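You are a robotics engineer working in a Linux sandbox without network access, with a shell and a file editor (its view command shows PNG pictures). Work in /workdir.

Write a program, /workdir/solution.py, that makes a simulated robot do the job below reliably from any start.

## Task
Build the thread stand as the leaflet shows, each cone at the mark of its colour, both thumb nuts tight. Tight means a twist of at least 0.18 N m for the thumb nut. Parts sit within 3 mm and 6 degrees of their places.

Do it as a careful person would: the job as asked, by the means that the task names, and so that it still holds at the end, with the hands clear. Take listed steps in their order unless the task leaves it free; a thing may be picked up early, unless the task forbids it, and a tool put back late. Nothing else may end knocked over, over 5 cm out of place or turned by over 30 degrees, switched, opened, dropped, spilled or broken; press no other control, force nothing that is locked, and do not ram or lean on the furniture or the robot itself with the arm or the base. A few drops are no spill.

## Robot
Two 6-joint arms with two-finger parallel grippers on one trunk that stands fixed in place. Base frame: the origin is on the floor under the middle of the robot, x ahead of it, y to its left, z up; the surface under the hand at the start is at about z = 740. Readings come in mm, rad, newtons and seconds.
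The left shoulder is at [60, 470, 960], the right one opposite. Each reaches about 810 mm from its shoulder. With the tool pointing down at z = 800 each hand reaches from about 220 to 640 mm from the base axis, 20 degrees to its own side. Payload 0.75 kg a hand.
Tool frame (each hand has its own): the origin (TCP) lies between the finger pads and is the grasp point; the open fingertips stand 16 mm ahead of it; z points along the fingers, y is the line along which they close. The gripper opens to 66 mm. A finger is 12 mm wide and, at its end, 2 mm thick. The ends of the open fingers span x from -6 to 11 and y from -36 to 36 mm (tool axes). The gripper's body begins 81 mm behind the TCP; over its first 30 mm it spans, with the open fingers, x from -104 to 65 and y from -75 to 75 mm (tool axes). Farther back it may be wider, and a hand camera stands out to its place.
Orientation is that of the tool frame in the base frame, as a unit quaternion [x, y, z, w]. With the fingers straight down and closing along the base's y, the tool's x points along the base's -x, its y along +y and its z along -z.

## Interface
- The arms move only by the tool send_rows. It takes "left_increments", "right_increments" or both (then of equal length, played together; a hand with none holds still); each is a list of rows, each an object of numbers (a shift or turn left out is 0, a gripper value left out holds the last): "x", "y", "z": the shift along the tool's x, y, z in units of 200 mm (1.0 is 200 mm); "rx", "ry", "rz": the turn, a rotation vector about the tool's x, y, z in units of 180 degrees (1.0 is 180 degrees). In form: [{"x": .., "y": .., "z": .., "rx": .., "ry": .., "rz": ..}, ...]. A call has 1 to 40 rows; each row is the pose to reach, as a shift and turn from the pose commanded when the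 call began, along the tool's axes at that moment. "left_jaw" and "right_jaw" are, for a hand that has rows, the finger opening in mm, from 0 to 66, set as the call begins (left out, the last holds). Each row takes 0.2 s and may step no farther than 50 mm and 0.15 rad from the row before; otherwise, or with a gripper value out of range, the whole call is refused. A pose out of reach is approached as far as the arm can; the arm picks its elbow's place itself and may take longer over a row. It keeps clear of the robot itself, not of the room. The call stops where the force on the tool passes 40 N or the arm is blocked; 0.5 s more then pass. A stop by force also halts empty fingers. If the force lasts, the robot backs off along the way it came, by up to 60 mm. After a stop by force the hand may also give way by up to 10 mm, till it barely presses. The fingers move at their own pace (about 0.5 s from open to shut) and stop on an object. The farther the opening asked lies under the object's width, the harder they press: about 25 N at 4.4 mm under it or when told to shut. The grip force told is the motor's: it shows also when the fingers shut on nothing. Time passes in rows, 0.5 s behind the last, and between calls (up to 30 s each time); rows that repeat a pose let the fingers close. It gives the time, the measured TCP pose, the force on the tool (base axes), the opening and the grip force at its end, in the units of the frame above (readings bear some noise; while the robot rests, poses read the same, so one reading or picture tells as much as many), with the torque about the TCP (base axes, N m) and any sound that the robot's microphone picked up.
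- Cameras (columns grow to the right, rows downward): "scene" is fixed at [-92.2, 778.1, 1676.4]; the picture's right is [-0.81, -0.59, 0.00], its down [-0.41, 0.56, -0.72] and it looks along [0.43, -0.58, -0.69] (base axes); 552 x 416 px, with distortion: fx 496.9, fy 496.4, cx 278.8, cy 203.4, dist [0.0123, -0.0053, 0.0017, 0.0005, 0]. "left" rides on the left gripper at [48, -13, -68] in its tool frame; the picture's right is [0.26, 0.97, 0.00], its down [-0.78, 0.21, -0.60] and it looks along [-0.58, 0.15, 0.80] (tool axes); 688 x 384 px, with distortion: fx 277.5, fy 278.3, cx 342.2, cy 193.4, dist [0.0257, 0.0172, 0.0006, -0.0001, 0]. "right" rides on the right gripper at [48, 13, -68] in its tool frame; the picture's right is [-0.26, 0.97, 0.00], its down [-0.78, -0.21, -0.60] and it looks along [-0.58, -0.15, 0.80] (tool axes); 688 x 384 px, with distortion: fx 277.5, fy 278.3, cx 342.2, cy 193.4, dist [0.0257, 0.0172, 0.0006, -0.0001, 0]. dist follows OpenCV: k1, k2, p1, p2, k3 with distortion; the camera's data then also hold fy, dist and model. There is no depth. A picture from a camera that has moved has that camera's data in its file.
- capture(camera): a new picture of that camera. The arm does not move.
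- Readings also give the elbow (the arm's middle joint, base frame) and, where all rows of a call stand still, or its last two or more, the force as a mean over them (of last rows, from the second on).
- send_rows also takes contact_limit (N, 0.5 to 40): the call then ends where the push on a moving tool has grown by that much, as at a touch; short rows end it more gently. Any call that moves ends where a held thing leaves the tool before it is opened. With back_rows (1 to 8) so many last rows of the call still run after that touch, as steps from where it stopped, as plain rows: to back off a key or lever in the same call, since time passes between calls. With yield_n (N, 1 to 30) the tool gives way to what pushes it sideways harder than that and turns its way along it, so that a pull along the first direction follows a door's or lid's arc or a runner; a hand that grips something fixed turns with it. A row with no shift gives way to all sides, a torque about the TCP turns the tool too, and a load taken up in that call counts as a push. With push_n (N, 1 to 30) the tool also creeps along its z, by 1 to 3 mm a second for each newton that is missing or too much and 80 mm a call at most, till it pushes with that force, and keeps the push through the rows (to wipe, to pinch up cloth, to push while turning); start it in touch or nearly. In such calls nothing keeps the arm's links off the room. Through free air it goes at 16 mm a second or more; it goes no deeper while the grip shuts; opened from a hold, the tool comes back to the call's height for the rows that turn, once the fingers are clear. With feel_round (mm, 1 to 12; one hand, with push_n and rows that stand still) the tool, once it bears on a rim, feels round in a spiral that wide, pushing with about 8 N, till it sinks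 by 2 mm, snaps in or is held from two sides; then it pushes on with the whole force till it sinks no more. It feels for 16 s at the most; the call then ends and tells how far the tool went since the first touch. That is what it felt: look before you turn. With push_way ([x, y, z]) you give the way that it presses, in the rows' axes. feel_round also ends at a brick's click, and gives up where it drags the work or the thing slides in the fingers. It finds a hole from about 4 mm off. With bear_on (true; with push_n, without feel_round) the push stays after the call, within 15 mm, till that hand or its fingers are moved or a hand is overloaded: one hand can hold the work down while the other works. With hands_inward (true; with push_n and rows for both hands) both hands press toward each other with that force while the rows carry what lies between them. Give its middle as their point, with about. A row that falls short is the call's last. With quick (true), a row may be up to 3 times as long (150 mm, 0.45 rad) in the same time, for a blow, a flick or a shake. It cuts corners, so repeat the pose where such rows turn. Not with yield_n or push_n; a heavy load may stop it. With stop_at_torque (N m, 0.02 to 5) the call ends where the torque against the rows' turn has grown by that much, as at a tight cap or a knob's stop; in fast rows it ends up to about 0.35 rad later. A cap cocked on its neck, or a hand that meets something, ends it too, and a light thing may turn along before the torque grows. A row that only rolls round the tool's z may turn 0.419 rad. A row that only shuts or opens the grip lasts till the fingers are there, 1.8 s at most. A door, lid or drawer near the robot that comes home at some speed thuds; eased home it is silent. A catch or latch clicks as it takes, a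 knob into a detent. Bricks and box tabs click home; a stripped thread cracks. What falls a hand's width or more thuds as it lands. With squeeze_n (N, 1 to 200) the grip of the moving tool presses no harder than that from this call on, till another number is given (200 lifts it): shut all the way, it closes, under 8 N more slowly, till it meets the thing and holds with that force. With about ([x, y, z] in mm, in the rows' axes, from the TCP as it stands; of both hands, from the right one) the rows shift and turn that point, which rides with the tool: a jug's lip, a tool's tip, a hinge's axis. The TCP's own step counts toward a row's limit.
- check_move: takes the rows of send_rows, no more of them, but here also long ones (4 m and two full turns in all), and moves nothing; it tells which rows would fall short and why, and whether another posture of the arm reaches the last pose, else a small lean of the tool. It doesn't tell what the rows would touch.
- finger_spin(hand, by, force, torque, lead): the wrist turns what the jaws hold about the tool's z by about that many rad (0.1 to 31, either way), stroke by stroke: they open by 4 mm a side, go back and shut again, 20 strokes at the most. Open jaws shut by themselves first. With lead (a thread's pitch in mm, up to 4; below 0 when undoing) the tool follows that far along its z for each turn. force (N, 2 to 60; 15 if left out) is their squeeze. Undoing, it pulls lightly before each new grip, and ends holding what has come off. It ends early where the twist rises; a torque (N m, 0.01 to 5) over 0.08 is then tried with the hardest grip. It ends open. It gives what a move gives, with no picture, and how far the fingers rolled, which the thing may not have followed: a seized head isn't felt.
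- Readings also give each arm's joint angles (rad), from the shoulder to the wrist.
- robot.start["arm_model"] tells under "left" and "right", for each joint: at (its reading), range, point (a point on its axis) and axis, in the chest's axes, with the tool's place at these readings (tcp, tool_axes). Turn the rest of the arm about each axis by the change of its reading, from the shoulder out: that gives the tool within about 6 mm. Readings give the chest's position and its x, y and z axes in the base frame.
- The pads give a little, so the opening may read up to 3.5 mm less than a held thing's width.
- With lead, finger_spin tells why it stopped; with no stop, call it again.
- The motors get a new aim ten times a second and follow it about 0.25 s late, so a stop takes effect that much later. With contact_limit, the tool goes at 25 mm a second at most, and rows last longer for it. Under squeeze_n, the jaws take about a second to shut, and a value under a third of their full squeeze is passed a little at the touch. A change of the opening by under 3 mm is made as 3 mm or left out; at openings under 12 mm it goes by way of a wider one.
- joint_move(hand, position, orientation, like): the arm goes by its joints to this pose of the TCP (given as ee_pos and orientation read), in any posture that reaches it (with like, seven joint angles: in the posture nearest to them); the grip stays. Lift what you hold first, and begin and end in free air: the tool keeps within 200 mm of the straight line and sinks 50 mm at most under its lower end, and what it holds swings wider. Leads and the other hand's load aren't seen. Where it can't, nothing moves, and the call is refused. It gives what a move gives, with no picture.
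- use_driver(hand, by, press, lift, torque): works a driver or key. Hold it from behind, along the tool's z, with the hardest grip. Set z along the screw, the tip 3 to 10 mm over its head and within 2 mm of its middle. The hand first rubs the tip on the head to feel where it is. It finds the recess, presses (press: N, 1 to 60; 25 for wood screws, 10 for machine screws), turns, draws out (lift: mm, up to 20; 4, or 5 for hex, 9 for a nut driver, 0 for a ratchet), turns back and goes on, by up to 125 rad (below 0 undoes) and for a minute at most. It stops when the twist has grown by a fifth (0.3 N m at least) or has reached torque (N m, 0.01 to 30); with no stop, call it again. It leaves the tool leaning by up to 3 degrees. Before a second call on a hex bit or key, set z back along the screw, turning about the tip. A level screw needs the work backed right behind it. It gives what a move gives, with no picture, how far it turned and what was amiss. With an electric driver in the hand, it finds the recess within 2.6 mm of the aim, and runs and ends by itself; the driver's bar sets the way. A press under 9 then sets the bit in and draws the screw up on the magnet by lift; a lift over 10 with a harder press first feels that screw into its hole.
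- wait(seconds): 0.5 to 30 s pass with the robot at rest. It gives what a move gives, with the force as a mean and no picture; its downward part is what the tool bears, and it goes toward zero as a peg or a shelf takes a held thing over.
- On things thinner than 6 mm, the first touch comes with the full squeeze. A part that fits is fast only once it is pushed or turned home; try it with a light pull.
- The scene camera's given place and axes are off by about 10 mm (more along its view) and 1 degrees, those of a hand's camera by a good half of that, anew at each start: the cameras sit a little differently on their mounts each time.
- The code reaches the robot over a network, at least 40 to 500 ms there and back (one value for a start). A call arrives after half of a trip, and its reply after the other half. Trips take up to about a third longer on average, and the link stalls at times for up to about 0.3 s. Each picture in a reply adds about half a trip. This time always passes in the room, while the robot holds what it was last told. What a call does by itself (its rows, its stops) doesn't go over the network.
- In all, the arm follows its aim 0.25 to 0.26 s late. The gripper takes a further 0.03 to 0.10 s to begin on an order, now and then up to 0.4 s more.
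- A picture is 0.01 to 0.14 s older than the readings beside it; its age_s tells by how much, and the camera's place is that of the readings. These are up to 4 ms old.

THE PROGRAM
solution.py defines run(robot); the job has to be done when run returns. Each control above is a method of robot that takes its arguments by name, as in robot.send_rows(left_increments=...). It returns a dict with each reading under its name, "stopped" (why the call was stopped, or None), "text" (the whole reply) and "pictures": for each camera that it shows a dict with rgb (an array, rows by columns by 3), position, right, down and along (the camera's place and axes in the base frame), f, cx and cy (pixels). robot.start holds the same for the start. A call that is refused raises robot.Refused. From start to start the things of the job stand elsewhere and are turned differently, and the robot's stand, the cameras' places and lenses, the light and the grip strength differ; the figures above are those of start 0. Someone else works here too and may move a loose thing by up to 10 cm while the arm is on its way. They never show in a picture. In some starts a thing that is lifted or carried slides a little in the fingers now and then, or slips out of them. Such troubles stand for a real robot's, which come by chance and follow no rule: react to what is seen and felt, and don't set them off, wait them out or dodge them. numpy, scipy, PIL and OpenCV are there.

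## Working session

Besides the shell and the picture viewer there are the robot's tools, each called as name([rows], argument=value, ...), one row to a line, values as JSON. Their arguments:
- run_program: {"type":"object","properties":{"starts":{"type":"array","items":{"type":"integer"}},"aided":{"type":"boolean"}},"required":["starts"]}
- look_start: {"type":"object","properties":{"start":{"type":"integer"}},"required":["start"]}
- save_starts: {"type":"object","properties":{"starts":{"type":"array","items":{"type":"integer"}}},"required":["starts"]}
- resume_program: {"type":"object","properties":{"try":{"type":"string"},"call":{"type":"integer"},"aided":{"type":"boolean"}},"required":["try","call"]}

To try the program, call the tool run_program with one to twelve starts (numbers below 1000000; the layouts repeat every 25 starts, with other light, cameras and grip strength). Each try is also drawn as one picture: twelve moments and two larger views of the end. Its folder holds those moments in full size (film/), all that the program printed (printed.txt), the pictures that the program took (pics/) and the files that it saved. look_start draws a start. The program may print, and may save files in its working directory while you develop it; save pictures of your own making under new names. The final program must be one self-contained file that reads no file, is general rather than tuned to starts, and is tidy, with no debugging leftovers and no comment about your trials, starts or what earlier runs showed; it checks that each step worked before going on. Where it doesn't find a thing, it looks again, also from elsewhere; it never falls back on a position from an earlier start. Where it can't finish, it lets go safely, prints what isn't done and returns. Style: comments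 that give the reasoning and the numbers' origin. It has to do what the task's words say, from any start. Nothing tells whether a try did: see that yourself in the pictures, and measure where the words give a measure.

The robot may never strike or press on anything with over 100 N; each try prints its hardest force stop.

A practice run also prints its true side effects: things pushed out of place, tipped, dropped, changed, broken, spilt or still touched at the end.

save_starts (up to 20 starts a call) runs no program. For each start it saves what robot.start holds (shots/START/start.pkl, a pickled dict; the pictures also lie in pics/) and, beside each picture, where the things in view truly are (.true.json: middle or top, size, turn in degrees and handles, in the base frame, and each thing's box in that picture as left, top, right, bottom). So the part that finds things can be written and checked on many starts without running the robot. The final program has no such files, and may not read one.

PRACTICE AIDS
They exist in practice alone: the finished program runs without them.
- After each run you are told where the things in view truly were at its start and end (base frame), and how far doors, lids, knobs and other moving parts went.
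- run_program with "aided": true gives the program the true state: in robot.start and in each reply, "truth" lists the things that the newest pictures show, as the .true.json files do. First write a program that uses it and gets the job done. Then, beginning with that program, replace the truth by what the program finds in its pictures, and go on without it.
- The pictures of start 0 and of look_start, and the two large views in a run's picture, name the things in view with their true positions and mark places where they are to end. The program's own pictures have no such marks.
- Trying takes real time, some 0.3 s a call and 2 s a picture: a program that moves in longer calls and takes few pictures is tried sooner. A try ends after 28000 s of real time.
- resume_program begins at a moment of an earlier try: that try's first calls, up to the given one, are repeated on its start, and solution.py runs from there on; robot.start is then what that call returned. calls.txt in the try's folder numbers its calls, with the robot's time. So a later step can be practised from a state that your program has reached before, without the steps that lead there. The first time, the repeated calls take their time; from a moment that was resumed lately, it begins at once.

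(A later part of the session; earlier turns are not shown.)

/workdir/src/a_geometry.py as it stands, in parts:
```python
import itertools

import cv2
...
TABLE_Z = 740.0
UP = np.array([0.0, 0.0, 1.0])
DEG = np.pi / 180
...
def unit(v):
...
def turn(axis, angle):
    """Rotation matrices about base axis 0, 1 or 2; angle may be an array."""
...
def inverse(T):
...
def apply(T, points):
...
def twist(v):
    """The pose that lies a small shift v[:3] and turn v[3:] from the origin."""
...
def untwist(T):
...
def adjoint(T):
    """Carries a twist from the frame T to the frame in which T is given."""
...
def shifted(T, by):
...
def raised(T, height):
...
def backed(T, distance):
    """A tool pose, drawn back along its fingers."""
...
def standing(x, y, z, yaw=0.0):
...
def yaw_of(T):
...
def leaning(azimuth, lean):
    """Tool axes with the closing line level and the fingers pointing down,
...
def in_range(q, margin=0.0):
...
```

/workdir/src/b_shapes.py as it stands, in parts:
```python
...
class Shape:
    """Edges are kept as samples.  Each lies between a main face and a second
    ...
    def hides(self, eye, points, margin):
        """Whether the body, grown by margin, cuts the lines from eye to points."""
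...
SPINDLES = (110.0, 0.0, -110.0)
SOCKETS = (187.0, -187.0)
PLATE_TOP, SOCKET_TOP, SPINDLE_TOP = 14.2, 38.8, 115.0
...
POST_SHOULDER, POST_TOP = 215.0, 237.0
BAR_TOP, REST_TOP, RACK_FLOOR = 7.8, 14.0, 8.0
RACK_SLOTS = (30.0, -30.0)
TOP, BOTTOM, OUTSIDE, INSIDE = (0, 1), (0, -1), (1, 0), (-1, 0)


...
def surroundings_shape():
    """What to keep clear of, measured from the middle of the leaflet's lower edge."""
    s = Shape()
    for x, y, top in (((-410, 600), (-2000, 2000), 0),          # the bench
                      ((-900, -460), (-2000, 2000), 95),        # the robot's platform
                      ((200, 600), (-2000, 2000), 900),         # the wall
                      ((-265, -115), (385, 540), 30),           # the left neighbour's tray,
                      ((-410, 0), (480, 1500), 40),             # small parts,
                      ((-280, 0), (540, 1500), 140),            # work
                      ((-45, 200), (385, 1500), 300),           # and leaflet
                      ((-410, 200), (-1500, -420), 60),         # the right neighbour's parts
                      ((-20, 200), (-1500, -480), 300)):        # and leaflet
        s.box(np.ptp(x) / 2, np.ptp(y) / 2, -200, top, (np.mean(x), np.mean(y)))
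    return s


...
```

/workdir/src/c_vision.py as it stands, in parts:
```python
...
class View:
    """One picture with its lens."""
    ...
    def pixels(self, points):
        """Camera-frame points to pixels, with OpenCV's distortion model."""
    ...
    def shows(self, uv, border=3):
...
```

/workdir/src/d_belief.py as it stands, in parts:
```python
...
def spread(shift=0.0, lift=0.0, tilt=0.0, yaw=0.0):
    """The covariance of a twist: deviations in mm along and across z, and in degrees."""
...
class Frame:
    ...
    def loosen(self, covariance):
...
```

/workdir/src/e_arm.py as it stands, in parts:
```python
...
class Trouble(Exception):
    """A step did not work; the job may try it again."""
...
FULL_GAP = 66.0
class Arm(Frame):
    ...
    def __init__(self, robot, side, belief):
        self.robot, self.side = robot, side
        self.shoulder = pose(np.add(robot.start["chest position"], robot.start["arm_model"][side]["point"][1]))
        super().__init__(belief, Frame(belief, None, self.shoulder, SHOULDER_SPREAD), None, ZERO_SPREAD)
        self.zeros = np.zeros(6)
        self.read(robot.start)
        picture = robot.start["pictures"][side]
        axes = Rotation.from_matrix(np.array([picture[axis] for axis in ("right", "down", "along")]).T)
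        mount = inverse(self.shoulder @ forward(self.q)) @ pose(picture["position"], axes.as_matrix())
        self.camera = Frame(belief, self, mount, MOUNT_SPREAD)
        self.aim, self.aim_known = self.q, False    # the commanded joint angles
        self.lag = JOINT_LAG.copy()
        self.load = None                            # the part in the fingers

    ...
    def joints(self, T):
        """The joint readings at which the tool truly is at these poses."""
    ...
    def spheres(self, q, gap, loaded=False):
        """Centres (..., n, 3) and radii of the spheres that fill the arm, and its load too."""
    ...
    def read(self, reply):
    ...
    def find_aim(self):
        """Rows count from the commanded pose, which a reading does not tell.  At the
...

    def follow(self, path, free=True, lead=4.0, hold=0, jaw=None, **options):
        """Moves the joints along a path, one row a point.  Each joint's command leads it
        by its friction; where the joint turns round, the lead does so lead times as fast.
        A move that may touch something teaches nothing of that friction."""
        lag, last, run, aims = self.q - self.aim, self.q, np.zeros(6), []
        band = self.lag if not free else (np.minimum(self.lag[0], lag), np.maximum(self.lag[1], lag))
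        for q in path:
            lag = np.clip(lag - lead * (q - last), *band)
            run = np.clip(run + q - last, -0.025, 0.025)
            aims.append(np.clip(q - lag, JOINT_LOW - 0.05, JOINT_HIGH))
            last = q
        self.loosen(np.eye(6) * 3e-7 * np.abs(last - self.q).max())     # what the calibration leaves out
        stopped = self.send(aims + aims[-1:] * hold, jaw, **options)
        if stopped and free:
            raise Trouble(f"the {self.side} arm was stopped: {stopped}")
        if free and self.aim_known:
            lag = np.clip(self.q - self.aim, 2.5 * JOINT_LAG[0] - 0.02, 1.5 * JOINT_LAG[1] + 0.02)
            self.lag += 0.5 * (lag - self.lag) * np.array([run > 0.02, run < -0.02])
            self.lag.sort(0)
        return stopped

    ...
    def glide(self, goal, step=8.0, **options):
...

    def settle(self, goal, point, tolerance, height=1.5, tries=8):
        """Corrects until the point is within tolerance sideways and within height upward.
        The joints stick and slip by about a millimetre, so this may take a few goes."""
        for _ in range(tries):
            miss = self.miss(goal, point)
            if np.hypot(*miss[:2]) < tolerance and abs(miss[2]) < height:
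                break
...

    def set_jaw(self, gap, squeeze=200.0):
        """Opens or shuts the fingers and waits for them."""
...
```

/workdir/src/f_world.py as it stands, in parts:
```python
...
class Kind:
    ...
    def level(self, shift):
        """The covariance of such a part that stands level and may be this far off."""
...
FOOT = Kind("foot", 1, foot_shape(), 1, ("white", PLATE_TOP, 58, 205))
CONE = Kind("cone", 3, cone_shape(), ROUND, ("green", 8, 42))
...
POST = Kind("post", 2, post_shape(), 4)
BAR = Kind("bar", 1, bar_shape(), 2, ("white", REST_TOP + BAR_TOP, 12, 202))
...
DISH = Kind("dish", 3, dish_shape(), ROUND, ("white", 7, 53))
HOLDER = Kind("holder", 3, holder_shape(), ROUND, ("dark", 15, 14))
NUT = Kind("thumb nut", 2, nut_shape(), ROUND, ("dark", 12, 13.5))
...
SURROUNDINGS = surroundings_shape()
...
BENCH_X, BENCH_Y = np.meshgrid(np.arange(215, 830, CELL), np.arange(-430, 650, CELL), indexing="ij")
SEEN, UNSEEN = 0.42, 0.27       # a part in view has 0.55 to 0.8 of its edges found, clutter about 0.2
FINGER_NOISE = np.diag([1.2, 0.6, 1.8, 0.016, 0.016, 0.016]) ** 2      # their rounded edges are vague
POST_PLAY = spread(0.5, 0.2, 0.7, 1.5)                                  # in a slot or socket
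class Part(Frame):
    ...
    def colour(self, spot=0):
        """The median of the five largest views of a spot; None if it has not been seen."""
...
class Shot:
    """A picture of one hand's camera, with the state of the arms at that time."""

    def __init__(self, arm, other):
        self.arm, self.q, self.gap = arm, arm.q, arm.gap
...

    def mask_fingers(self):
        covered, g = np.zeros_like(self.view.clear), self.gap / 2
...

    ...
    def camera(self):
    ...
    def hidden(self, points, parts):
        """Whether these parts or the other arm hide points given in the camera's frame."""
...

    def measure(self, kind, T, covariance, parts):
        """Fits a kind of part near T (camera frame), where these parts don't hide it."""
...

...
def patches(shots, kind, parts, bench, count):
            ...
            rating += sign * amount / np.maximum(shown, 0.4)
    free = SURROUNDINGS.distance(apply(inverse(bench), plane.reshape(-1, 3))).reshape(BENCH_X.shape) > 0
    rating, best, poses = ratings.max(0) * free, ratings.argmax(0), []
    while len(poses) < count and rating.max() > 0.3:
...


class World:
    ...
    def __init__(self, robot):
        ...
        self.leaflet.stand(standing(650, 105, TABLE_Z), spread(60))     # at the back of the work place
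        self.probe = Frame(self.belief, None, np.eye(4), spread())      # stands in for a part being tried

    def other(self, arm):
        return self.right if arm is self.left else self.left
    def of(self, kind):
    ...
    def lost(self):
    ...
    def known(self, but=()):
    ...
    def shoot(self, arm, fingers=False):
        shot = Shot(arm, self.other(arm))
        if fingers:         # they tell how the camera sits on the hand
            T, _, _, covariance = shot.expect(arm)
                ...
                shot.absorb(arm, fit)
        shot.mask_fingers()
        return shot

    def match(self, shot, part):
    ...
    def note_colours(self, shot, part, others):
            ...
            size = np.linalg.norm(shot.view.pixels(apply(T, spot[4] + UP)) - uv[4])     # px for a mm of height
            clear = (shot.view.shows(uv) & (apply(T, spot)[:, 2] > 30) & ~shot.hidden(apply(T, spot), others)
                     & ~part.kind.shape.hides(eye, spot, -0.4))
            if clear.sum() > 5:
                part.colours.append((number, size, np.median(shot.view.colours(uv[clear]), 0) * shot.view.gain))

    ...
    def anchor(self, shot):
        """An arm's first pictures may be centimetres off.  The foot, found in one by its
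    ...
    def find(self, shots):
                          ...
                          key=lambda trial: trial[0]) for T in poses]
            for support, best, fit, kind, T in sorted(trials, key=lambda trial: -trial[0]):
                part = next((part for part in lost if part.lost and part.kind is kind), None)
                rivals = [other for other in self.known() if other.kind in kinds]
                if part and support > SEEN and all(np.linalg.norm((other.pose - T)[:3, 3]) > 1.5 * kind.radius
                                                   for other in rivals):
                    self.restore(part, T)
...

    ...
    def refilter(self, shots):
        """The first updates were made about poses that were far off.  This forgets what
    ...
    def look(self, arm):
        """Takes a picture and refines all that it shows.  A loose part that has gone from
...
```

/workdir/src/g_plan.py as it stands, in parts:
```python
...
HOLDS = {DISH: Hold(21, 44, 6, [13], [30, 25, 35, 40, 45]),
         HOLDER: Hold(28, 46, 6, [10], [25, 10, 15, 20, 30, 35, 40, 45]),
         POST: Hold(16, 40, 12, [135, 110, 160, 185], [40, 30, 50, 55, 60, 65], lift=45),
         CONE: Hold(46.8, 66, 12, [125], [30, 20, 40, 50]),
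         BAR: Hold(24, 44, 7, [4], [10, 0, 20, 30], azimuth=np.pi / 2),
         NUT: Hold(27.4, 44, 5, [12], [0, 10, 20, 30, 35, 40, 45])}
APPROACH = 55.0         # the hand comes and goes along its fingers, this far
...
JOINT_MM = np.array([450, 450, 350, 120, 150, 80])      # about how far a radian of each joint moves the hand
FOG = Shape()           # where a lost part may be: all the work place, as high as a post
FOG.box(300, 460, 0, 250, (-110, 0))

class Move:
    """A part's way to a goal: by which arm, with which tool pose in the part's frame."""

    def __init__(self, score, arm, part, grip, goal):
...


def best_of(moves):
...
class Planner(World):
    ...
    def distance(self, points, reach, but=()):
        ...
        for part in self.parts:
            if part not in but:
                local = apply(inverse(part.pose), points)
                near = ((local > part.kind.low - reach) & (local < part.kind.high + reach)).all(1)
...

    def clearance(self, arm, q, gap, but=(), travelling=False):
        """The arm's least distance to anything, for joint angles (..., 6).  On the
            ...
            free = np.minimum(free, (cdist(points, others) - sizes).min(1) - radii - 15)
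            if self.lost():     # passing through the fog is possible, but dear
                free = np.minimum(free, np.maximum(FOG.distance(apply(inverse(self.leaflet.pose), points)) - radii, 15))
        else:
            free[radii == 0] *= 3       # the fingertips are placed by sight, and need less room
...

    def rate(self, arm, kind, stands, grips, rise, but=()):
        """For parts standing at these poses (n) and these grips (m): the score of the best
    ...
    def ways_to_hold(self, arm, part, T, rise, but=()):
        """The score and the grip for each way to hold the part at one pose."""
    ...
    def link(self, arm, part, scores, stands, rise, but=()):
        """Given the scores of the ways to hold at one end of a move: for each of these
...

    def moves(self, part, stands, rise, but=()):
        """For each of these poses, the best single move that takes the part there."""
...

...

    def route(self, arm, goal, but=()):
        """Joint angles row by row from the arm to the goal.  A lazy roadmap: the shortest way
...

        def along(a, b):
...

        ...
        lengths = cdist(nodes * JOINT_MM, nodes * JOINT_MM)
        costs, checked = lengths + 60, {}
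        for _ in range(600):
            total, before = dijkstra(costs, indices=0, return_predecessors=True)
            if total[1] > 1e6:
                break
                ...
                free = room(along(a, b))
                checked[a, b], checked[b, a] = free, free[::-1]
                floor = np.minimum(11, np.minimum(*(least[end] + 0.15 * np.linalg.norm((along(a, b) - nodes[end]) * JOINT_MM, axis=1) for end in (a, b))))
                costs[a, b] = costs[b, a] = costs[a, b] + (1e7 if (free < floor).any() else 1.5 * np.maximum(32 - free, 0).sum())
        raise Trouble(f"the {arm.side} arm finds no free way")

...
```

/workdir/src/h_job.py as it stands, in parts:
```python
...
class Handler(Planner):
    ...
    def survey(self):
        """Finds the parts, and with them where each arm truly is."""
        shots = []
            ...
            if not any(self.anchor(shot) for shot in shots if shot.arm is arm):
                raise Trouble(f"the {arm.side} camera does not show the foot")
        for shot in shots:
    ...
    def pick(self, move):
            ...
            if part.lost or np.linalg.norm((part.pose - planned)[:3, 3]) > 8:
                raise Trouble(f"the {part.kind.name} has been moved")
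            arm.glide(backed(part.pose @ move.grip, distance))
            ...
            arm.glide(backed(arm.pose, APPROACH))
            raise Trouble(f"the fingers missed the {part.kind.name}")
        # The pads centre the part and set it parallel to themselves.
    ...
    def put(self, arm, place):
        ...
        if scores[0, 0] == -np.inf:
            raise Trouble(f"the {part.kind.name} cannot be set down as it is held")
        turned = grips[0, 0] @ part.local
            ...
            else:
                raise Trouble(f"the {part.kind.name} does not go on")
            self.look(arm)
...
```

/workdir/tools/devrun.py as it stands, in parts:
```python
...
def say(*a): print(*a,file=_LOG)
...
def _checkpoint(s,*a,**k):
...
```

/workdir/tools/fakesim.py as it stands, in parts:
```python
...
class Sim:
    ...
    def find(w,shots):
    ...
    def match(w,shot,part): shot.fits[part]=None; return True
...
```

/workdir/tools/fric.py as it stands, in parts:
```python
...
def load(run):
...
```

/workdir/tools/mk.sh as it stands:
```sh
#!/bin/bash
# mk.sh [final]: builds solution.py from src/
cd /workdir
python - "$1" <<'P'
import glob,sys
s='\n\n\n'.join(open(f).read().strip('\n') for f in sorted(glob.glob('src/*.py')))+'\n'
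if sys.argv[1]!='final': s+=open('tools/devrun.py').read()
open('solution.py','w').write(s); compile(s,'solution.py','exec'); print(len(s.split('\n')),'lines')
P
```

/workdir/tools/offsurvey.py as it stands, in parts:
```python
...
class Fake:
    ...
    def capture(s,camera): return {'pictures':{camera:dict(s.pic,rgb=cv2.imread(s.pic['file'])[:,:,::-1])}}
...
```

```bash
cd /workdir && python - <<'E'
def sub(path,*pairs):
    s=open(path).read()
    for a,b in pairs:
        assert s.count(a)==1,(path,a,s.count(a)); s=s.replace(a,b)
    open(path,'w').write(s)
open('tools/sub.py','w').write('''def sub(path,*pairs):
    path='/workdir/'+path; s=open(path).read()
    for a,b in pairs:
        if isinstance(a,tuple):
            assert s.count(a[0])==1,(path,a[0],s.count(a[0])); i=s.index(a[0]); j=s.index(a[1],i) if a[1] else len(s); s=s[:i]+b+s[j:]
        else:
            assert s.count(a)==1,(path,a,s.count(a)); s=s.replace(a,b)
    open(path,'w').write(s)
''')
E
cat > /tmp/e.py <<'E'
exec(open('/workdir/tools/sub.py').read())
sub('src/a_geometry.py',("import itertools\n","import contextlib\nimport itertools\n"))
sub('src/e_arm.py',
 ("free=True, lead=4.0, hold=0,","free=True, hold=0,"),
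 ('''Each joint's command leads it
        by its friction; where the joint turns round, the lead does so lead times as fast.
        A move that may touch something teaches nothing of that friction."""''','''Each joint's command leads
        it by its friction.  A move that may touch something teaches nothing of that."""'''),
 ("lag = np.clip(lag - lead * (q - last), *band)","lag = np.clip(lag - 3 * (q - last), *band)      # the lead turns round within a short way"),
 ('''        if stopped and free:
''','''        if self.load and self.gap < self.held_gap - 4:
            raise Trouble(f"the {self.load.kind.name} slipped out of the fingers")
        if stopped and free:
'''),
 ("        self.load = None                            # the part in the fingers","        self.load, self.held_gap = None, 0.0        # the part in the fingers, and their gap on it"),
 (("    def settle(","    def set_jaw"),""))
sub('src/f_world.py',
 (("    def __init__(self, arm, other):","    def mask_fingers"),'''    def __init__(self, arm, q, other, view):
        self.arm, self.q, self.gap, self.view = arm, q, arm.gap, view
        self.other_arm = other.spheres(other.q, other.gap)
        self.fits, self.missed = {}, []

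'''),
 ('''    def measure(self, kind''','''    def plain(self, points, parts):
        """Whether these points of the room are in plain view."""
        points = apply(inverse(self.camera), points)
        return (points[:, 2] > 30) & self.view.shows(self.view.pixels(points)) & ~self.hidden(points, parts)

    def measure(self, kind'''),
 ('''    free = SURROUNDINGS.distance(apply(inverse(bench), plane.reshape(-1, 3))).reshape(BENCH_X.shape) > 0
''','''    points = apply(inverse(bench), plane.reshape(-1, 3))
    free = ((SURROUNDINGS.distance(points) > 0) & (points[:, 0] > BENCH_FRONT + 12)).reshape(BENCH_X.shape)
'''),
 ("        shot = Shot(arm, self.other(arm))\n","""        shot = Shot(arm, arm.q, self.other(arm), View(arm.robot.capture(camera=arm.side)["pictures"][arm.side]))
"""),
 ('''        shot.mask_fingers()
''','''        shot.mask_fingers()
        self.open_view.setdefault(arm, shot.view)
'''),
 ('''      # stands in for a part being tried
''','''      # stands in for a part being tried
        self.open_view = {}                                             # each camera's view past open fingers
'''),
 ('''            clear = (shot.view.shows(uv) & (apply(T, spot)[:, 2] > 30) & ~shot.hidden(apply(T, spot), others)
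                     & ~part.kind.shape.hides(eye, spot, -0.4))
''','''            clear = shot.plain(apply(part.pose, spot), others) & ~part.kind.shape.hides(eye, spot, -0.4)
'''),
 ('''            for support, best, fit, kind, T in sorted(trials, key=lambda trial: -trial[0]):''',
  '''            trials = [trial for trial in trials if trial[0] > (SURE if NUT in kinds else SEEN)]
            for _, best, fit, kind, T in sorted(trials, key=lambda trial: (UNSEEN - trial[0]) * trial[2].amount ** 0.5):'''),
 ('''                if part and support > SEEN and all(np.linalg.norm((other.pose - T)[:3, 3]) > 1.5 * kind.radius
                                                   for other in rivals):''','''                if part and all(np.linalg.norm((other.pose - T)[:3, 3]) > 1.5 * kind.radius for other in rivals):'''),
 ("SEEN, UNSEEN = 0.42, 0.27       # a part in view has 0.55 to 0.8 of its edges found, clutter about 0.2",
  "# A part in view has 0.6 to 1 of its edges found, clutter about 0.2, and a nut taken for a holder 0.5.\nUNSEEN, SEEN, SURE = 0.27, 0.42, 0.62"),
)
sub('src/b_shapes.py',("(((-410, 600), (-2000, 2000), 0),          # the bench","(((BENCH_FRONT, 600), (-2000, 2000), 0),   # the bench"),
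 ("RACK_SLOTS = (30.0, -30.0)\n","RACK_SLOTS = (30.0, -30.0)\nBENCH_FRONT = -405.0        # from the leaflet's lower edge\n"))
sub('src/g_plan.py',
 (("FOG = Shape()","\n\nclass Move"),""),
 ('''            if self.lost():     # passing through the fog is possible, but dear
                free = np.minimum(free, np.maximum(FOG.distance(apply(inverse(self.leaflet.pose), points)) - radii, 15))
''','''            if self.lost():     # going lower than their tops is possible, but dear
                top = TABLE_Z + max(part.kind.high[2] for part in self.lost())
                free = np.minimum(free, np.maximum(points[:, 2] - radii - top, 15))
'''),
 ('''            if part not in but:
''','''            if part not in but and not (part.lost and part.parent is None):
'''),
 (("    def moves(self","    def route("),'''    def moves(self, part, stands, rise, arms=None):
        """For each of these poses, the best single move that takes the part there."""
        found = []
        for arm in arms or self.arms:
            picks, grips = self.ways_to_hold(arm, part, part.pose, HOLDS[part.kind].lift)
            found.append([Move(score, arm, part, grips[way], stand)
                          for score, way, stand in zip(*self.link(arm, part, picks, stands, rise), stands)])
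        return [best_of(options) for options in zip(*found)]

    @contextlib.contextmanager
    def supposing(self, poses):
        """Plans as if the parts in this dict stood at the poses given for them."""
        real = {part: (part.parent, part.local) for part in poses}
        for part, T in poses.items():
            part.parent, part.local = None, T
        yield
        for part in poses:
            part.parent, part.local = real[part]

    def spots(self, part, arms, count=70):
        """Some of the free places on the bench, within reach of one arm out of each of these lists."""
        x, y = np.meshgrid(np.arange(BENCH_FRONT + 10 + 0.6 * part.kind.radius, -20, 10), np.arange(-370, 400, 10.0))
        points = apply(self.leaflet.pose, np.c_[x.ravel(), y.ravel(), np.zeros(x.size)])
        for choice in arms:
            points = points[np.any([np.linalg.norm(points - arm.shoulder[:3, 3], axis=1) < 760 for arm in choice]
                                   + [np.zeros(len(points), bool)], 0)]
        rim = part.kind.radius * turn(2, np.arange(16) * np.pi / 8)[:, :, 0]
        body = np.vstack([rim, rim / 2, (0, 0, 0)]) + 13 * UP
        room = self.distance((points[:, None] + body).reshape(-1, 3), 30, [part]).reshape(-1, len(body)).min(1)
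        return pose(self.random.permutation(points[room > 9])[:count])

    def relays(self, part, place, meanwhile=()):
        """Moves to free spots from which the part can go on to its place, by another
        grip or the other hand, once other parts stand as the dict meanwhile has them."""
        lift = HOLDS[part.kind].lift
        takers = [arm for arm in self.arms if self.ways_to_hold(arm, part, part.pose, lift)[0].max() > -np.inf]
        with self.supposing(dict(meanwhile)):
            ways = {arm: self.ways_to_hold(arm, part, place.pose, place.rise, [part])[0] for arm in place.arms}
        givers = [arm for arm in ways if ways[arm].max() > -np.inf]
        spots = self.spots(part, [takers, givers])
        if not len(spots):
            return []
        with self.supposing(dict(meanwhile)):
            onward = np.max([self.link(arm, part, ways[arm], spots, lift)[0] for arm in givers], 0)
        moves = self.moves(part, spots[onward > -np.inf], lift, takers)
        for move, score in zip(moves, onward[onward > -np.inf]):
            if move:
                move.score = min(move.score, score)
        return [move for move in moves if move]

    def vantage(self, arm, points, distance, slant):
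        """A free tool pose whose camera has most of these points in plain view, from about
        this far, looking about slant degrees off the vertical.  None if there is none."""
        count, mount = 1500, arm.camera.local
        R = leaning(self.random.uniform(-np.pi, np.pi, count), self.random.normal(slant - 33, 9, count) * DEG)
        way = unit(R @ mount[:3, :3] @ (0, -0.2, 1) + self.random.normal(0, 0.2, (count, 3)))
        T = pose(np.mean(points, 0) - distance * way - R @ mount[:3, 3], R)
        q = arm.joints(T)
        usable = np.flatnonzero(in_range(q, 0.12) & (np.abs(q[:, 3]) < 1.2))[:150]
        usable = usable[self.clearance(arm, q[usable], FULL_GAP, travelling=True) > 22] if len(usable) else usable
        fringe = (np.asarray(points)[:, None] + 0.06 * distance * np.vstack([np.eye(3)[:2], -np.eye(3)[:2], [0, 0, 0]])).reshape(-1, 3)
        scores = [Shot(arm, q[k], self.other(arm), self.open_view[arm]).plain(fringe, self.known()).mean()
                  - abs(np.arccos(-way[k, 2]) / DEG - slant) / 150 - np.abs(q[k] - arm.q).max() / 30 for k in usable]
        return T[usable[np.argmax(scores)]] if len(usable) and max(scores) > 0.15 else None

'''),
 ('''        costs, checked = lengths + 60, {}
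        for _ in range(600):
            total, before = dijkstra(costs, indices=0, return_predecessors=True)
''','''        costs, checked, doubt = lengths + 60, {}, np.ones_like(lengths)
        for tries in range(600):        # as the search goes on, it trusts the unchecked legs less
            total, before = dijkstra(costs + 8 * max(tries - 20, 0) * doubt, indices=0, return_predecessors=True)
'''),
 ('''                checked[a, b], checked[b, a] = free, free[::-1]
                floor = np.minimum(11, np.minimum(*(least[end] + 0.15 * np.linalg.norm((along(a, b) - nodes[end]) * JOINT_MM, axis=1) for end in (a, b))))
                costs[a, b] = costs[b, a] = costs[a, b] + (1e7 if (free < floor).any() else 1.5 * np.maximum(32 - free, 0).sum())
''','''                gone = np.linspace(0, lengths[a, b], len(free))
                floor = np.minimum(11, np.minimum(least[a] + 0.15 * gone, least[b] + 0.15 * gone[::-1]))
                costs[a, b] += 1e7 if (free < floor).any() else 1.5 * np.maximum(32 - free, 0).sum()
                checked[a, b], checked[b, a], costs[b, a], doubt[a, b], doubt[b, a] = free, free[::-1], costs[a, b], 0, 0
'''),
)
E
python /tmp/e.py
cat > src/h_handle.py <<'E'
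# ----------------------------------------------------------------------------
# Handling: looking round, picking, carrying and fitting parts.
# ----------------------------------------------------------------------------

# Tool poses (x, y, z, azimuth, lean), higher than any part, whose pictures cover the work place.
SURVEY = {"left": [(300, 200, 1080, 0, 5), (420, 140, 1060, 10, 10), (440, 420, 1070, -10, 15),
                   (270, 450, 1080, -25, 0)],
          "right": [(400, -100, 1040, 45, 15), (270, -40, 1080, 10, 0), (400, -220, 1050, 10, 12),
                    (270, -260, 1060, 15, 0)]}
PARKED = {"left": (250, 560, 1060, 0, 5), "right": (250, -400, 1040, 0, 5)}

# In the fingers, about the point of the pinch: how well a part sits, and how it may slip.
GRIP_SPREAD = np.diag([0.5, 0.3, 0.5, 0.4 * DEG, 1.0 * DEG, 0.5 * DEG]) ** 2
GRIP_SLACK = np.diag([3.0, 0.4, 3.0, 1.0 * DEG, 6.0 * DEG, 1.0 * DEG]) ** 2


def tool_at(x, y, z, azimuth, lean):
    return pose((x, y, z), leaning(azimuth * DEG, lean * DEG))


class Place:
    """Where a part belongs on the foot, or a spot on the bench (no parent).  The part goes
    on from rise mm higher up, by one of these arms, and finds its way in from catch mm off."""

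    def __init__(self, name, kind, parent, local, arms, rise=0.0, catch=1.0):
        self.name, self.kind, self.parent, self.local = name, kind, parent, local
        self.arms, self.rise, self.catch = arms, rise, catch
        self.part = None

    @property
    def pose(self):
        return self.parent.pose @ self.local if self.parent else self.local


class Hunt:
    """Where to try next for a hole that is believed at offset 0: each try that
    meets the rim makes the offsets within catch of it less likely."""

    def __init__(self, catch):
        self.catch = catch
        self.offsets = np.dstack(np.mgrid[-14:15, -14:15]).reshape(-1, 2) * catch / 3
        self.odds = (1 + (self.offsets ** 2).sum(1) / catch ** 2 / 3) ** -2.5

    def caught(self, offsets):
        return np.exp(-(cdist(offsets, self.offsets) / self.catch) ** 4)

    def best(self):
        return self.offsets[np.argmax(self.caught(self.offsets) @ self.odds)]

    def failed(self, offset):
        self.odds *= 1 - 0.85 * self.caught([offset])[0]


class Handler(Planner):
    def travel(self, arm, T, but=()):
        arm.find_aim()
        arm.follow(self.route(arm, arm.joints(T), but))

    def park(self, arm):
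        T = tool_at(*PARKED[arm.side])
        if np.linalg.norm((arm.pose - T)[:3, 3]) > 40:
            self.travel(arm, T)

    def inspect(self, arm, points, distance, slant=45):
        """Goes to look at these points.  Gives the shot, or None if the arm has no view of them."""
        T = self.vantage(arm, points, distance, slant)
        if T is None:
            return None
        self.travel(arm, T)
        if arm.gap < FULL_GAP - 3 and not arm.load:
            arm.set_jaw(FULL_GAP)
        return self.look(arm)

    def survey(self):
        """Finds the parts, and with them where each arm truly is."""
        shots = []
        self.park(self.right)
        for arm in self.arms:
            for place in SURVEY[arm.side]:
                self.travel(arm, tool_at(*place))
                shots.append(self.shoot(arm, fingers=True))
            self.park(arm)
            if not any(self.anchor(shot) for shot in shots if shot.arm is arm):
                raise Trouble(f"the {arm.side} camera does not show the foot")
        for shot in shots:
            self.match(shot, self.foot)
            self.match(shot, self.leaflet)
        self.find(shots)
        self.refilter(shots)

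    def pick(self, move):
        arm, part, hold, planned = move.arm, move.part, HOLDS[move.part.kind], move.part.pose

        def tool(distance):
            return backed(part.pose @ move.grip, distance)

        def still_there():
            shot = self.look(arm)
            if part.lost or np.linalg.norm((part.pose - planned)[:3, 3]) > 8:
                raise Trouble(f"the {part.kind.name} has been moved")
            return part in shot.fits

        self.park(self.other(arm))
        if arm.gap > hold.opening + 3:
            arm.set_jaw(hold.opening)
        far = arm.joints(tool(APPROACH + 90))       # a first look, before the hand is among the things
        if in_range(far, 0.05) and self.clearance(arm, far, arm.gap, travelling=True) > 15:
            self.travel(arm, tool(APPROACH + 90))
            still_there()
        self.travel(arm, tool(APPROACH))
        if arm.gap < hold.opening - 3:
            arm.set_jaw(hold.opening)
        seen = still_there()
        arm.glide(tool(APPROACH / 3))
        if not (still_there() or seen):
            part.lost = True
            raise Trouble(f"the {part.kind.name} is not in view")
        for distance in (5, 0):
            arm.glide(tool(distance), 4)
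        arm.set_jaw(0)
        if not -4 < arm.gap - hold.width < 2:
            raise Trouble(f"the fingers missed the {part.kind.name}")
        # The pads centre the part and set it parallel to themselves.
        pinch = pose(hold.pinch)
        off = untwist(inverse(arm.pose @ pinch) @ part.pose @ move.grip @ pinch) * (1, 0, 1, 0, 1, 0)
        carry = adjoint(move.grip @ pinch)
        part.put(arm, pinch @ twist(off) @ inverse(move.grip @ pinch), carry @ GRIP_SPREAD @ carry.T)
        part.slack, arm.load, arm.held_gap = carry @ GRIP_SLACK @ carry.T, part, arm.gap
        arm.glide(raised(arm.pose, hold.lift), 5, free=False)
        self.look(arm)

    def facing(self, arm, place):
        """The turn about its own axis with which the load is best set on the place."""
        part = arm.load
        scores, grips = self.rate(arm, part.kind, place.pose[None], inverse(part.local)[None], place.rise)
        if scores[0, 0] == -np.inf:
            raise Trouble(f"the {part.kind.name} cannot be set down as it is held")
        return grips[0, 0] @ part.local

    def put(self, arm, place):
        part, turned, offset = arm.load, self.facing(arm, place), (0, 0)

        def tool(height):
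            return shifted(place.pose @ turned, (*offset, height)) @ inverse(part.local)

        def off_place():
            return (part.pose - place.pose)[:3, 3]

        self.travel(arm, tool(place.rise + 22))
        self.look(arm)
        if place.rise:
            hunt = Hunt(place.catch)
            for tries in range(14):
                # Coming down in small steps keeps each joint on one side of its friction.
                offset = hunt.best()
                arm.glide(tool(place.rise + 10), 3)
                if tries % 3 == 0:
                    self.look(arm)
                for height in (6, 3):
                    arm.glide(tool(place.rise + height))
                arm.glide(tool(place.rise - 9), 2.5, free=False)
                if off_place()[2] < place.rise - 5.5:
                    break
                hunt.failed(off_place()[:2])
                arm.glide(tool(place.rise + 17), 4, free=False)
            else:
                raise Trouble(f"the {part.kind.name} does not go on")
            offset = off_place()[:2]
            self.look(arm)
        for height in np.linspace(off_place()[2], 4, int(off_place()[2] / 25) + 2)[1:]:
            arm.glide(tool(height), 5, free=False)
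        arm.glide(tool(-1.5), 2.5, free=False)
        self.look(arm)
        self.release(arm, place, turned)

    def release(self, arm, place, turned):
        part = arm.load
        arm.set_jaw(HOLDS[part.kind].opening)
        arm.load = None
        if place.parent:
            part.slack = POST_PLAY if part.kind is POST else spread(0.5, 3, 1, 1)
            part.put(place.parent, place.local @ turned, part.slack / 2)
            place.part = part
            self.foot.loosen(FOOT.level(0.5))
        else:
            part.stand(standing(*part.pose[:2, 3], TABLE_Z, yaw_of(part.pose)), part.kind.level(2))
        arm.glide(backed(arm.pose, APPROACH), 7)
        self.look(arm)
E
rm src/h_job.py; cat > src/i_job.py <<'E'
# ----------------------------------------------------------------------------
# The job: the leaflet's steps, and what to do when one of them fails.
# ----------------------------------------------------------------------------

DISH_SEAT, HOLDER_SEAT, CONE_SEAT = 16.0, 36.6, 19.0       # heights of their undersides on the foot
BAR_SEAT = PLATE_TOP + POST_SHOULDER
STUD_TOP = PLATE_TOP + POST_TOP


class Job(Handler):
    def __init__(self, robot):
        super().__init__(robot)

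        def on_foot(name, kind, y, seat, top, catch, arms=self.arms):
            return Place(name, kind, self.foot, pose((0, y, seat)), arms, top - seat, catch)

        spindles = list(zip(("left", "middle", "right"), SPINDLES))
        self.dishes = [on_foot(f"the {side} dish", DISH, y, DISH_SEAT, SPINDLE_TOP, 1.0) for side, y in spindles]
        self.holders = [on_foot(f"the {side} holder", HOLDER, y, HOLDER_SEAT, SPINDLE_TOP, 1.0) for side, y in spindles]
        self.posts = [on_foot(f"the {arm.side} post", POST, y, PLATE_TOP, SOCKET_TOP, 1.8)
                      for arm, y in zip(self.arms, SOCKETS)]
        self.cones = [on_foot(f"the {side} cone", CONE, y, CONE_SEAT, SPINDLE_TOP, 4.0) for side, y in spindles]
        self.bars = [on_foot("the guide bar", BAR, 0, BAR_SEAT, STUD_TOP, 1.0)]
        self.nuts = [on_foot(f"the {arm.side} thumb nut", NUT, y, BAR_SEAT + BAR_TOP, STUD_TOP, 1.0, [arm])
                     for arm, y in zip(self.arms, SOCKETS)]
        # Within a step of the leaflet the tall parts go on from the right, away from the arm that brings them.
        self.steps = [self.dishes, self.holders, *([place] for place in self.posts[::-1] + self.cones[::-1]),
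                      self.bars, self.nuts]
        self.places = sum(self.steps, [])

    def loose(self, kind):
        return [part for part in self.of(kind) if all(place.part is not part for place in self.places)]

    def cone_for(self, place):
        """Pairs cones and marks so that the colours, as logarithms, differ least."""
        marks = np.log(np.array([self.foot.colour(spot) for spot in range(3)]) + 15)
        order = min(itertools.permutations(self.of(CONE)),
                    key=lambda cones: ((np.log(np.array([cone.colour() for cone in cones]) + 15) - marks) ** 2).sum())
        return order[self.cones.index(place)]

    def direct(self, parts, places):
        """The best move of one of these parts to one of these places, with that place."""
        options = [(self.moves(part, place.pose[None], place.rise, place.arms)[0], place) for part in parts for place in places]
        return max((option for option in options if option[0]), key=lambda option: option[0].score, default=None)

    def aside(self, move):
        return move and (move, Place("a free spot", move.part.kind, None, move.goal, [move.arm]))

    def next_move(self, places):
        kind = places[0].kind
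        parts = [self.cone_for(places[0])] if kind is CONE else self.loose(kind)
        return (self.direct(parts, places)
                or kind not in (POST, BAR) and self.aside(best_of(move for part in parts for place in places for move in self.relays(part, place))))

    def advance(self):
        step = next((step for step in self.steps if not all(place.part for place in step)), None)
        if not step:
            return False
        found = self.next_move([place for place in step if not place.part])
        if not found:
            raise Trouble("no way")
        move, place = found
        self.pick(move)
        self.put(move.arm, place)
        return True

    def build(self):
        if self.foot.lost:
            self.survey()
        while self.advance():
            pass


def run(robot):
    Job(robot).build()
E
sed -i 's/\[a-h\]_/[a-i]_/' tools/offsurvey.py; python tools/offsurvey.py q 008_start3 008_start1
cat > tools/exp1.py <<'E'
def _exp(robot):
    job=Job(robot); job.steps=job.steps[2:4]; job.build()
    for k in range(2):
        for pl in job.posts:
            job.inspect(job.left,[apply(pl.pose,(0,0,POST_TOP+2))],170,50); say('post',pl.part.local[:3,3],untwist(inverse(pl.local)@pl.part.local@inverse(standing(0,0,0,np.round(yaw_of(pl.part.local)/(np.pi/2))*np.pi/2)))[3:]/DEG,apply(pl.part.local,(0,0,POST_TOP)))
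    _checkpoint(job)
_plain_run=_exp
E
tools/mk.sh && python tools/fakesim.py 1; tail -5 /tmp/fake_start0/log.txt | cut -c1-200; grep -c PUT /tmp/fake_start0/log.txt
```

```text
008_start3 8s leaflet [649.03 152.53] foot:1.5,-2.9 cone:2.5,-3.5 cone:2.4,-3.7 cone:2.1,-3.0 post:2.6,-4.0 post:1.8,-4.3 bar:1.3,-3.0 dish:0.0,-3.4 dish:1.4,-2.8 dish:1.1,-3.4 hold:1.0,-3.6 hold:1.4,-3.4 hold:1.9,-3.3 thum:1.0,-3.1 thum:1.1,-3.4
[[115, 71, 57], [145, 116, 58], [63, 48, 33], [36, 33, 31], [115, 31, 26], [165, 129, 44]]

008_start1 9s leaflet [654.52  95.19] foot:-1.3,-3.9 cone:1.0,-1.5 cone:0.6,-0.9 cone:3.6,-5.4 post:2.8,-4.3 post:1.2,-4.9 bar:-1.6,-2.4 dish:-3.9,-4.0 dish:-5.0,-7.3 dish:-3.7,-4.7 hold:-1.3,-6.7 hold:0.2,-7.1 hold:-0.3,-7.7 thum:-4.0,-6.4 thum:-2.9,-6.6
[[151, 128, 110], [150, 129, 89], [88, 81, 67], [42, 39, 37], [146, 119, 31], [129, 49, 42]]
1786 lines
ile "<string>", line 1720, in g
  File "<string>", line 1681, in advance
  File "<string>", line 1720, in g
  File "<string>", line 1576, in put
  File "<string>", line 1720, in g
  File "<string>", line 1484, in travel
  File "<string>", line 1414, in route
Trouble: the right arm finds no free way

calls 384 sim 449 real 20 cpu 24
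  File "<string>", line 1720, in g
  File "<string>", line 1484, in travel
  File "<string>", line 1414, in route
Trouble: the right arm finds no free way

14
```

```bash
cd /workdir && grep -E "PICK|PUT" /tmp/fake_start0/log.txt | tail -16 | cut -c1-120; cat tools/exp1.py >> solution.py
```

```text
#187 t222 PICK post at [550. 303. 748.] by left lean 40 score 11.2
#199 t235 PUT the right post at [445. -83. 754.]
#213 t251 PICK post at [610. 303. 748.] by left lean 40 score 10.8
#224 t264 PUT the left post at [451. 291. 754.]
#238 t277 PICK cone at [453. 406. 740.] by left lean 20 score 9.6
#250 t291 PUT the right cone at [446.  -6. 759.]
#267 t313 PICK cone at [313. 411. 740.] by left lean 20 score 9.8
#278 t327 PUT the middle cone at [448. 104. 759.]
#295 t348 PICK cone at [604. 399. 740.] by left lean 30 score 10.4
#306 t360 PUT the left cone at [450. 214. 759.]
#323 t380 PICK bar at [316. 116. 754.] by left lean 10 score 13.2
#335 t392 PUT the guide bar at [448. 104. 969.]
#349 t407 PICK thumb nut at [ 588. -212.  740.] by right lean 10 score 12.9
#361 t425 PUT the right thumb nut at [445. -83. 977.]
#375 t438 PICK thumb nut at [549. -10. 740.] by right lean 30 score 7.0
#384 t449 PUT a free spot at [353. 135. 740.]
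```

run_program(starts=[3,9], aided=true)

```text
start 3: the program ran to its end; ended at 135 s after 86 calls; force stops 0; side effects: none; picture: runs/011_start3/film.png
truly, at the start (base frame, mm): thread stand foot middle [426.0, 158.0, 797.0], turned -91.0 degrees; square post middle [549.0, 356.0, 866.0], turned -86.0 degrees; square post middle [609.0, 360.0, 866.0], turned -86.0 degrees; cone dish middle [319.0, -122.0, 750.0], turned -2.0 degrees; cone holder middle [555.0, 284.0, 757.0], turned -61.0 degrees; binding thread cone middle [616.0, 466.0, 824.0], turned -58.0 degrees; cone dish middle [485.0, -137.0, 750.0], turned -88.0 degrees; cone holder middle [562.0, 200.0, 757.0], turned -84.0 degrees; binding thread cone middle [290.0, 504.0, 824.0], turned 36.0 degrees; cone dish middle [647.0, -124.0, 750.0], turned -90.0 degrees; cone holder middle [571.0, 141.0, 757.0], turned 91.0 degrees; binding thread cone middle [477.0, 460.0, 824.0], turned -1.0 degrees; thread guide bar middle [302.0, 191.0, 758.0], turned -95.0 degrees; thumb nut middle [565.0, 48.0, 749.0], turned 66.0 degrees; thumb nut middle [560.0, -40.0, 749.0], turned 76.0 degrees; chain divider middle [370.0, -290.0, 755.0], turned -85.0 degrees
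truly, at the end (base frame, mm): thread stand foot middle [426.0, 158.0, 797.0], turned -91.0 degrees; square post middle [422.0, -29.0, 874.0], turned 179.0 degrees; square post middle [430.0, 345.0, 874.0], turned -1.0 degrees; cone dish middle [319.0, -122.0, 750.0], turned -2.0 degrees; cone holder middle [555.0, 284.0, 757.0], turned -61.0 degrees; binding thread cone middle [616.0, 466.0, 824.0], turned -58.0 degrees; cone dish middle [485.0, -137.0, 750.0], turned -88.0 degrees; cone holder middle [562.0, 200.0, 757.0], turned -84.0 degrees; binding thread cone middle [290.0, 504.0, 824.0], turned 36.0 degrees; cone dish middle [647.0, -124.0, 750.0], turned -90.0 degrees; cone holder middle [571.0, 141.0, 757.0], turned 91.0 degrees; binding thread cone middle [477.0, 460.0, 824.0], turned -1.0 degrees; thread guide bar middle [302.0, 191.0, 758.0], turned -95.0 degrees; thumb nut middle [565.0, 48.0, 749.0], turned 66.0 degrees; thumb nut middle [560.0, -40.0, 749.0], turned 76.0 degrees; chain divider middle [370.0, -290.0, 755.0], turned -85.0 degrees
calls 86 sim 135 real 188 cpu 14

start 9: the program ran to its end; ended at 138 s after 81 calls; force stops 0; side effects: none; picture: runs/011_start9/film.png
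truly, at the start (base frame, mm): thread stand foot middle [429.0, 72.0, 797.0], turned -88.0 degrees; square post middle [546.0, 217.0, 866.0], turned -55.0 degrees; square post middle [595.0, 252.0, 866.0], turned -55.0 degrees; cone dish middle [340.0, -226.0, 750.0], turned 95.0 degrees; cone holder middle [590.0, 91.0, 757.0], turned 167.0 degrees; binding thread cone middle [619.0, 352.0, 824.0], turned -169.0 degrees; cone dish middle [475.0, -224.0, 750.0], turned -90.0 degrees; cone holder middle [604.0, -42.0, 757.0], turned 108.0 degrees; binding thread cone middle [303.0, 452.0, 824.0], turned -178.0 degrees; cone dish middle [621.0, -259.0, 750.0], turned 31.0 degrees; cone holder middle [555.0, 23.0, 757.0], turned -144.0 degrees; binding thread cone middle [429.0, 358.0, 824.0], turned 14.0 degrees; thread guide bar middle [318.0, 137.0, 758.0], turned -90.0 degrees; thumb nut middle [537.0, -68.0, 749.0], turned 120.0 degrees; thumb nut middle [582.0, -137.0, 749.0], turned 122.0 degrees; bar rest middle [318.0, 137.0, 747.0], turned -90.0 degrees
truly, at the end (base frame, mm): thread stand foot middle [429.0, 72.0, 797.0], turned -88.0 degrees; square post middle [434.0, -115.0, 874.0], turned -178.0 degrees; square post middle [424.0, 259.0, 874.0], turned 92.0 degrees; cone dish middle [340.0, -226.0, 750.0], turned 95.0 degrees; cone holder middle [590.0, 91.0, 757.0], turned 167.0 degrees; binding thread cone middle [619.0, 352.0, 824.0], turned -169.0 degrees; cone dish middle [475.0, -224.0, 750.0], turned -90.0 degrees; cone holder middle [604.0, -42.0, 757.0], turned 108.0 degrees; binding thread cone middle [303.0, 452.0, 824.0], turned -178.0 degrees; cone dish middle [621.0, -259.0, 750.0], turned 31.0 degrees; cone holder middle [555.0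, 23.0, 757.0], turned -144.0 degrees; binding thread cone middle [429.0, 358.0, 824.0], turned 14.0 degrees; thread guide bar middle [318.0, 137.0, 758.0], turned -90.0 degrees; thumb nut middle [537.0, -68.0, 749.0], turned 120.0 degrees; thumb nut middle [582.0, -137.0, 749.0], turned 122.0 degrees; chain divider middle [370.0, -390.0, 755.0], turned -85.0 degrees
calls 81 sim 138 real 189 cpu 15
```

```bash
cd /workdir && sed -n '12,$p' runs/011_start3/log.txt | sed 's/  */ /g; s/ lag .*//' | cut -c1-170
```

```text
leaflet [650.04 152.09 740. ] zeros [array([ -7., 4., -5., 8., -5., -41.]), array([ 8., 7., -2., -28., -14., -16.])]
 foot:2.5,-3.2 cone:3.1,-3.7 cone:3.2,-4.2 cone:2.9,-3.4 post:3.7,-4.5 post:2.5,-4.7 bar:2.3,-3.2 dish:1.3,-3.9 dish:2.3,-3.1 dish:2.3,-3.9 hold:2.2,-3.9 hold:2.9,-3.6 ho
== checkpoint 21
#21 t36 PICK post at [553. 352. 748.] by left lean 40 score 10.6
 #22 t44 l jaw (40,) -> 40.0 f0.0 F [ 0.3 0.2 -0.6]
 #23 t48 l travel [ 458. 347. 1023.] miss [-1.29 1.3 2.26] cpu 0.1 dur 3.7
 #24 t48 l look cpu 0.1:
 #25 t50 l travel [516. 350. 955.] miss [ 1.48 -0.13 -0.93] cpu 0.0 dur 2.2
 #26 t50 l look cpu 0.1:
 #27 t52 l glide z186.8 miss [ 1.18 1.02 -0.8 ] rot [-0.1 -0.12 -0.03] F [-3.1 0.5 0.5] g40.0
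 #28 t52 l look cpu 0.1:
 #29 t54 l glide z176.6 miss [ 0.21 0.95 -0.09] rot [-0.05 -0.11 -0.04] F [-3.3 0.6 0.3] g40.0
 #30 t55 l glide z172.8 miss [0.18 0.55 0.41] rot [-0.05 -0.1 -0.03] F [-4.2 0.5 0.9] g40.0
 #31 t56 l jaw (0,) -> 15.4 f29.2 F [-2.8 0.2 0.6]
 #32 t58 l glide z52.7 miss [ -6.73 2.12 -14.87] rot [-0.57 1.87 0.28] F [ 0. -1. -3.6] g15.4
 #33 t58 l look cpu 0.1: post*[65/9][ 0.8 -1. -0. ][-0.4 -0.3 0.1]
#33 t58 PUT the right post at [424. -32. 754.]
 #34 t66 l travel [424. -33. 966.] miss [-1.56 -0.33 -4.99] cpu 0.4 dur 7.4
 #35 t66 l look cpu 0.1: post*[70/9][ 0.4 0.2 -0. ][ 0. -0.2 0. ]
 #36 t67 l glide z48.7 miss [ 1.87 -6.71 6.07] rot [-0.47 -0.92 0.14] F [ 3.8 -3. 9. ] g15.4
 #37 t67 l look cpu 0.1: post*[72/9][-0.2 -0. -0. ][-0. 0.1 -0. ]
 #38 t68 l glide z44.7 miss [ 1.7 -6.74 10.29] rot [-0.5 -1.36 0. ] F [ 2.2 -2.9 13.5] g15.4
 #39 t70 l glide z41.7 miss [ 2.19 -6.78 13.01] rot [-0.73 -1.55 -0.17] F [ 0.4 -2.3 17.9] g15.4
 #40 t72 l glide z29.7 miss [ 3.58 -12.77 25.04] rot [-1.18 -2.93 -0.5 ] F [-0.3 -0.7 20.2] g15.4
 #41 t73 l glide z55.7 miss [-0.93 -3.03 -2.95] rot [ 0.09 -0.26 0.47] F [-4.2 3.1 -0.5] g15.4
 #42 t74 l glide z48.7 miss [-0.26 2.86 -3.43] rot [-0.02 0.53 -0.53] F [ 0.4 -2. 0.9] g15.4
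 #43 t75 l glide z44.7 miss [-0.44 3.4 -2.45] rot [ 0.14 0.43 -0.32] F [-0.4 -0.6 0.2] g15.4
 #44 t76 l glide z41.7 miss [-1.06 2.39 -3.36] rot [ 0.12 0.36 -0.14] F [ 2.7 -0.8 -0.5] g15.4
 #45 t78 l glide z29.7 miss [-1.31 1.76 1.23] rot [-0.15 0.18 0.06] F [1.5 0.3 6.1] g15.4
 #46 t78 l look cpu 0.1: post*[62/9][-0.4 0.1 -0. ][ 0. 0.1 -0. ]
 #47 t79 l glide z18.1 miss [ 1.68 -5.34 12.22] rot [-0.61 -1.29 -0.53] F [ 2.9 -2.3 14.8] g15.4
 #48 t81 l glide z12.6 miss [ 2.38 -8.44 17.86] rot [-0.83 -1.88 -0.44] F [ 0. 1. 14.] g15.4
 #49 t81 l look cpu 0.1: post*[60/9][-0.4 -0. 0. ][-0. 0.1 -0. ]
 #50 t83 l jaw (40,) -> 40.5 f0.1 F [ 0.4 -0.5 0.8]
 #51 t85 l glide z218.6 miss [ 1.4 3.3 -20.09] rot [ 0.93 1.51 -0.98] F [ 3.6 -3.3 0.3] g40.5
 #52 t85 l look cpu 0.1:
== checkpoint 52
#52 t85 PICK post at [611. 356. 748.] by left lean 40 score 10.7
 #53 t90 l travel [ 518. 350. 1024.] miss [-1.34 2.17 2.16] cpu 0.1 dur 5.3
 #54 t90 l look cpu 0.1:
 #55 t92 l travel [576. 354. 955.] miss [-2.75 0.14 1.94] cpu 0.1 dur 2.3
 #56 t92 l look cpu 0.1:
 #57 t94 l glide z186.7 miss [ 1.5 0.14 -2.25] rot [-0.23 -0.04 0.26] F [-3.7 0.9 -0.3] g40.5
 #58 t94 l look cpu 0.1:
 #59 t96 l glide z176.5 miss [1.08 1.99 0.69] rot [-0.04 0.34 -0.03] F [-3.1 2.2 0.3] g40.5
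 #60 t97 l glide z172.6 miss [ 0.74 -0.68 0.32] rot [ 0.03 -0.01 0.07] F [-3.7 0.9 1. ] g40.5
 #61 t98 l jaw (0,) -> 15.4 f29.1 F [-4.2 1.4 0.5]
 #62 t100 l glide z52.5 miss [-3.04 -1.78 -8.88] rot [-0.04 0.83 0.21] F [-0.2 0.7 -4.1] g15.4
 #63 t100 l look cpu 0.1: post*[86/9][-0.2 0.6 -0. ][ 0.2 0.1 -0. ]
#63 t100 PUT the left post at [433. 342. 754.]
 #64 t106 l travel [433. 342. 966.] miss [ 0.04 -0.07 -2.27] cpu 0.2 dur 5.7
 #65 t106 l look cpu 0.1: post*[92/9]
 #66 t108 l glide z48.8 miss [-0.47 -1.01 -2.28] rot [0.3 0.01 0.44] F [ 0.1 -0.3 0.3] g15.4
 #67 t108 l look cpu 0.1: post*[95/9][ 0.2 0.1 -0. ][ 0. -0. 0.]
 #68 t108 l glide z44.8 miss [-0.61 1.37 -1.65] rot [-0.43 -0.19 -0.01] F [-1.2 0.4 -0.7] g15.4
 #69 t109 l glide z41.8 miss [ 0.36 -0.31 -1.44] rot [-0.07 0.18 0.04] F [ 1.6 -1.6 -0.7] g15.4
 #70 t111 l glide z29.8 miss [-0.07 -0.45 -1.57] rot [-0.1 0.01 -0.03] F [1.1 0.1 0.2] g15.4
 #71 t111 l look cpu 0.1: post*[95/10][ 0.2 0. -0. ][ 0. -0. 0.]
 #72 t112 l glide z18.2 miss [-0.49 -0.77 0.13] rot [-0.01 -0.02 -0.24] F [ 2.1 -0.2 0.2] g15.4
 #73 t113 l glide z12.7 miss [1.23 1.4 2.53] rot [ 0.47 -0.37 0.12] F [ 0.5 -2.4 11.7] g15.4
 #74 t113 l look cpu 0.1: post*[91/10][-0.2 0.3 -0. ][0.1 0.1 0. ]
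 #75 t116 l jaw (40,) -> 40.5 f0.0 F [ 0.9 -1. 1.4]
 #76 t118 l glide z222.1 miss [-1.25 -1.66 -3.83] rot [-0.26 -0.11 0.37] F [-3. 2.8 -0.7] g40.5
 #77 t118 l look cpu 0.1:
== checkpoint 77
 #78 t121 l travel [ 423. 275. 1064.] miss [-0.77 -0.5 -0.15] cpu 0.0 dur 2.6
 #79 t122 l jaw (66.0,) -> 66.0 f0.1 F [-0.6 0. -2.3]
 #80 t122 l look cpu 0.1:
post [ -0.05 187.03 14.28] [-0.28 0.01 0.04] [ 0.01 188.18 251.28]
 #81 t127 l travel [ 356. 1. 1068.] miss [ 1.19 -0.79 -2.34] cpu 0.0 dur 4.9
 #82 t127 l look cpu 0.2: foot[75/28]
post [ 0.13 -186.96 14.25] [-0.15 0.08 0.13] [ 0.46 -186.36 251.25]
 #83 t131 l travel [ 427. 271. 1059.] miss [ 0.83 -0.22 -0.8 ] cpu 0.0 dur 3.9
 #84 t131 l look cpu 0.1:
post [ -0.16 187.03 14.32] [-0.27 0.04 0.19] [ -0. 188.16 251.32]
 #85 t135 l travel [ 356. -18. 1064.] miss [-2.05 -0.93 -1.12] cpu 0.0 dur 4.0
 #86 t135 l look cpu 0.2: foot[81/31]
post [ 0.14 -186.9 14.26] [-0.13 0.1 0.11] [ 0.56 -186.37 251.26]
== checkpoint 86
```

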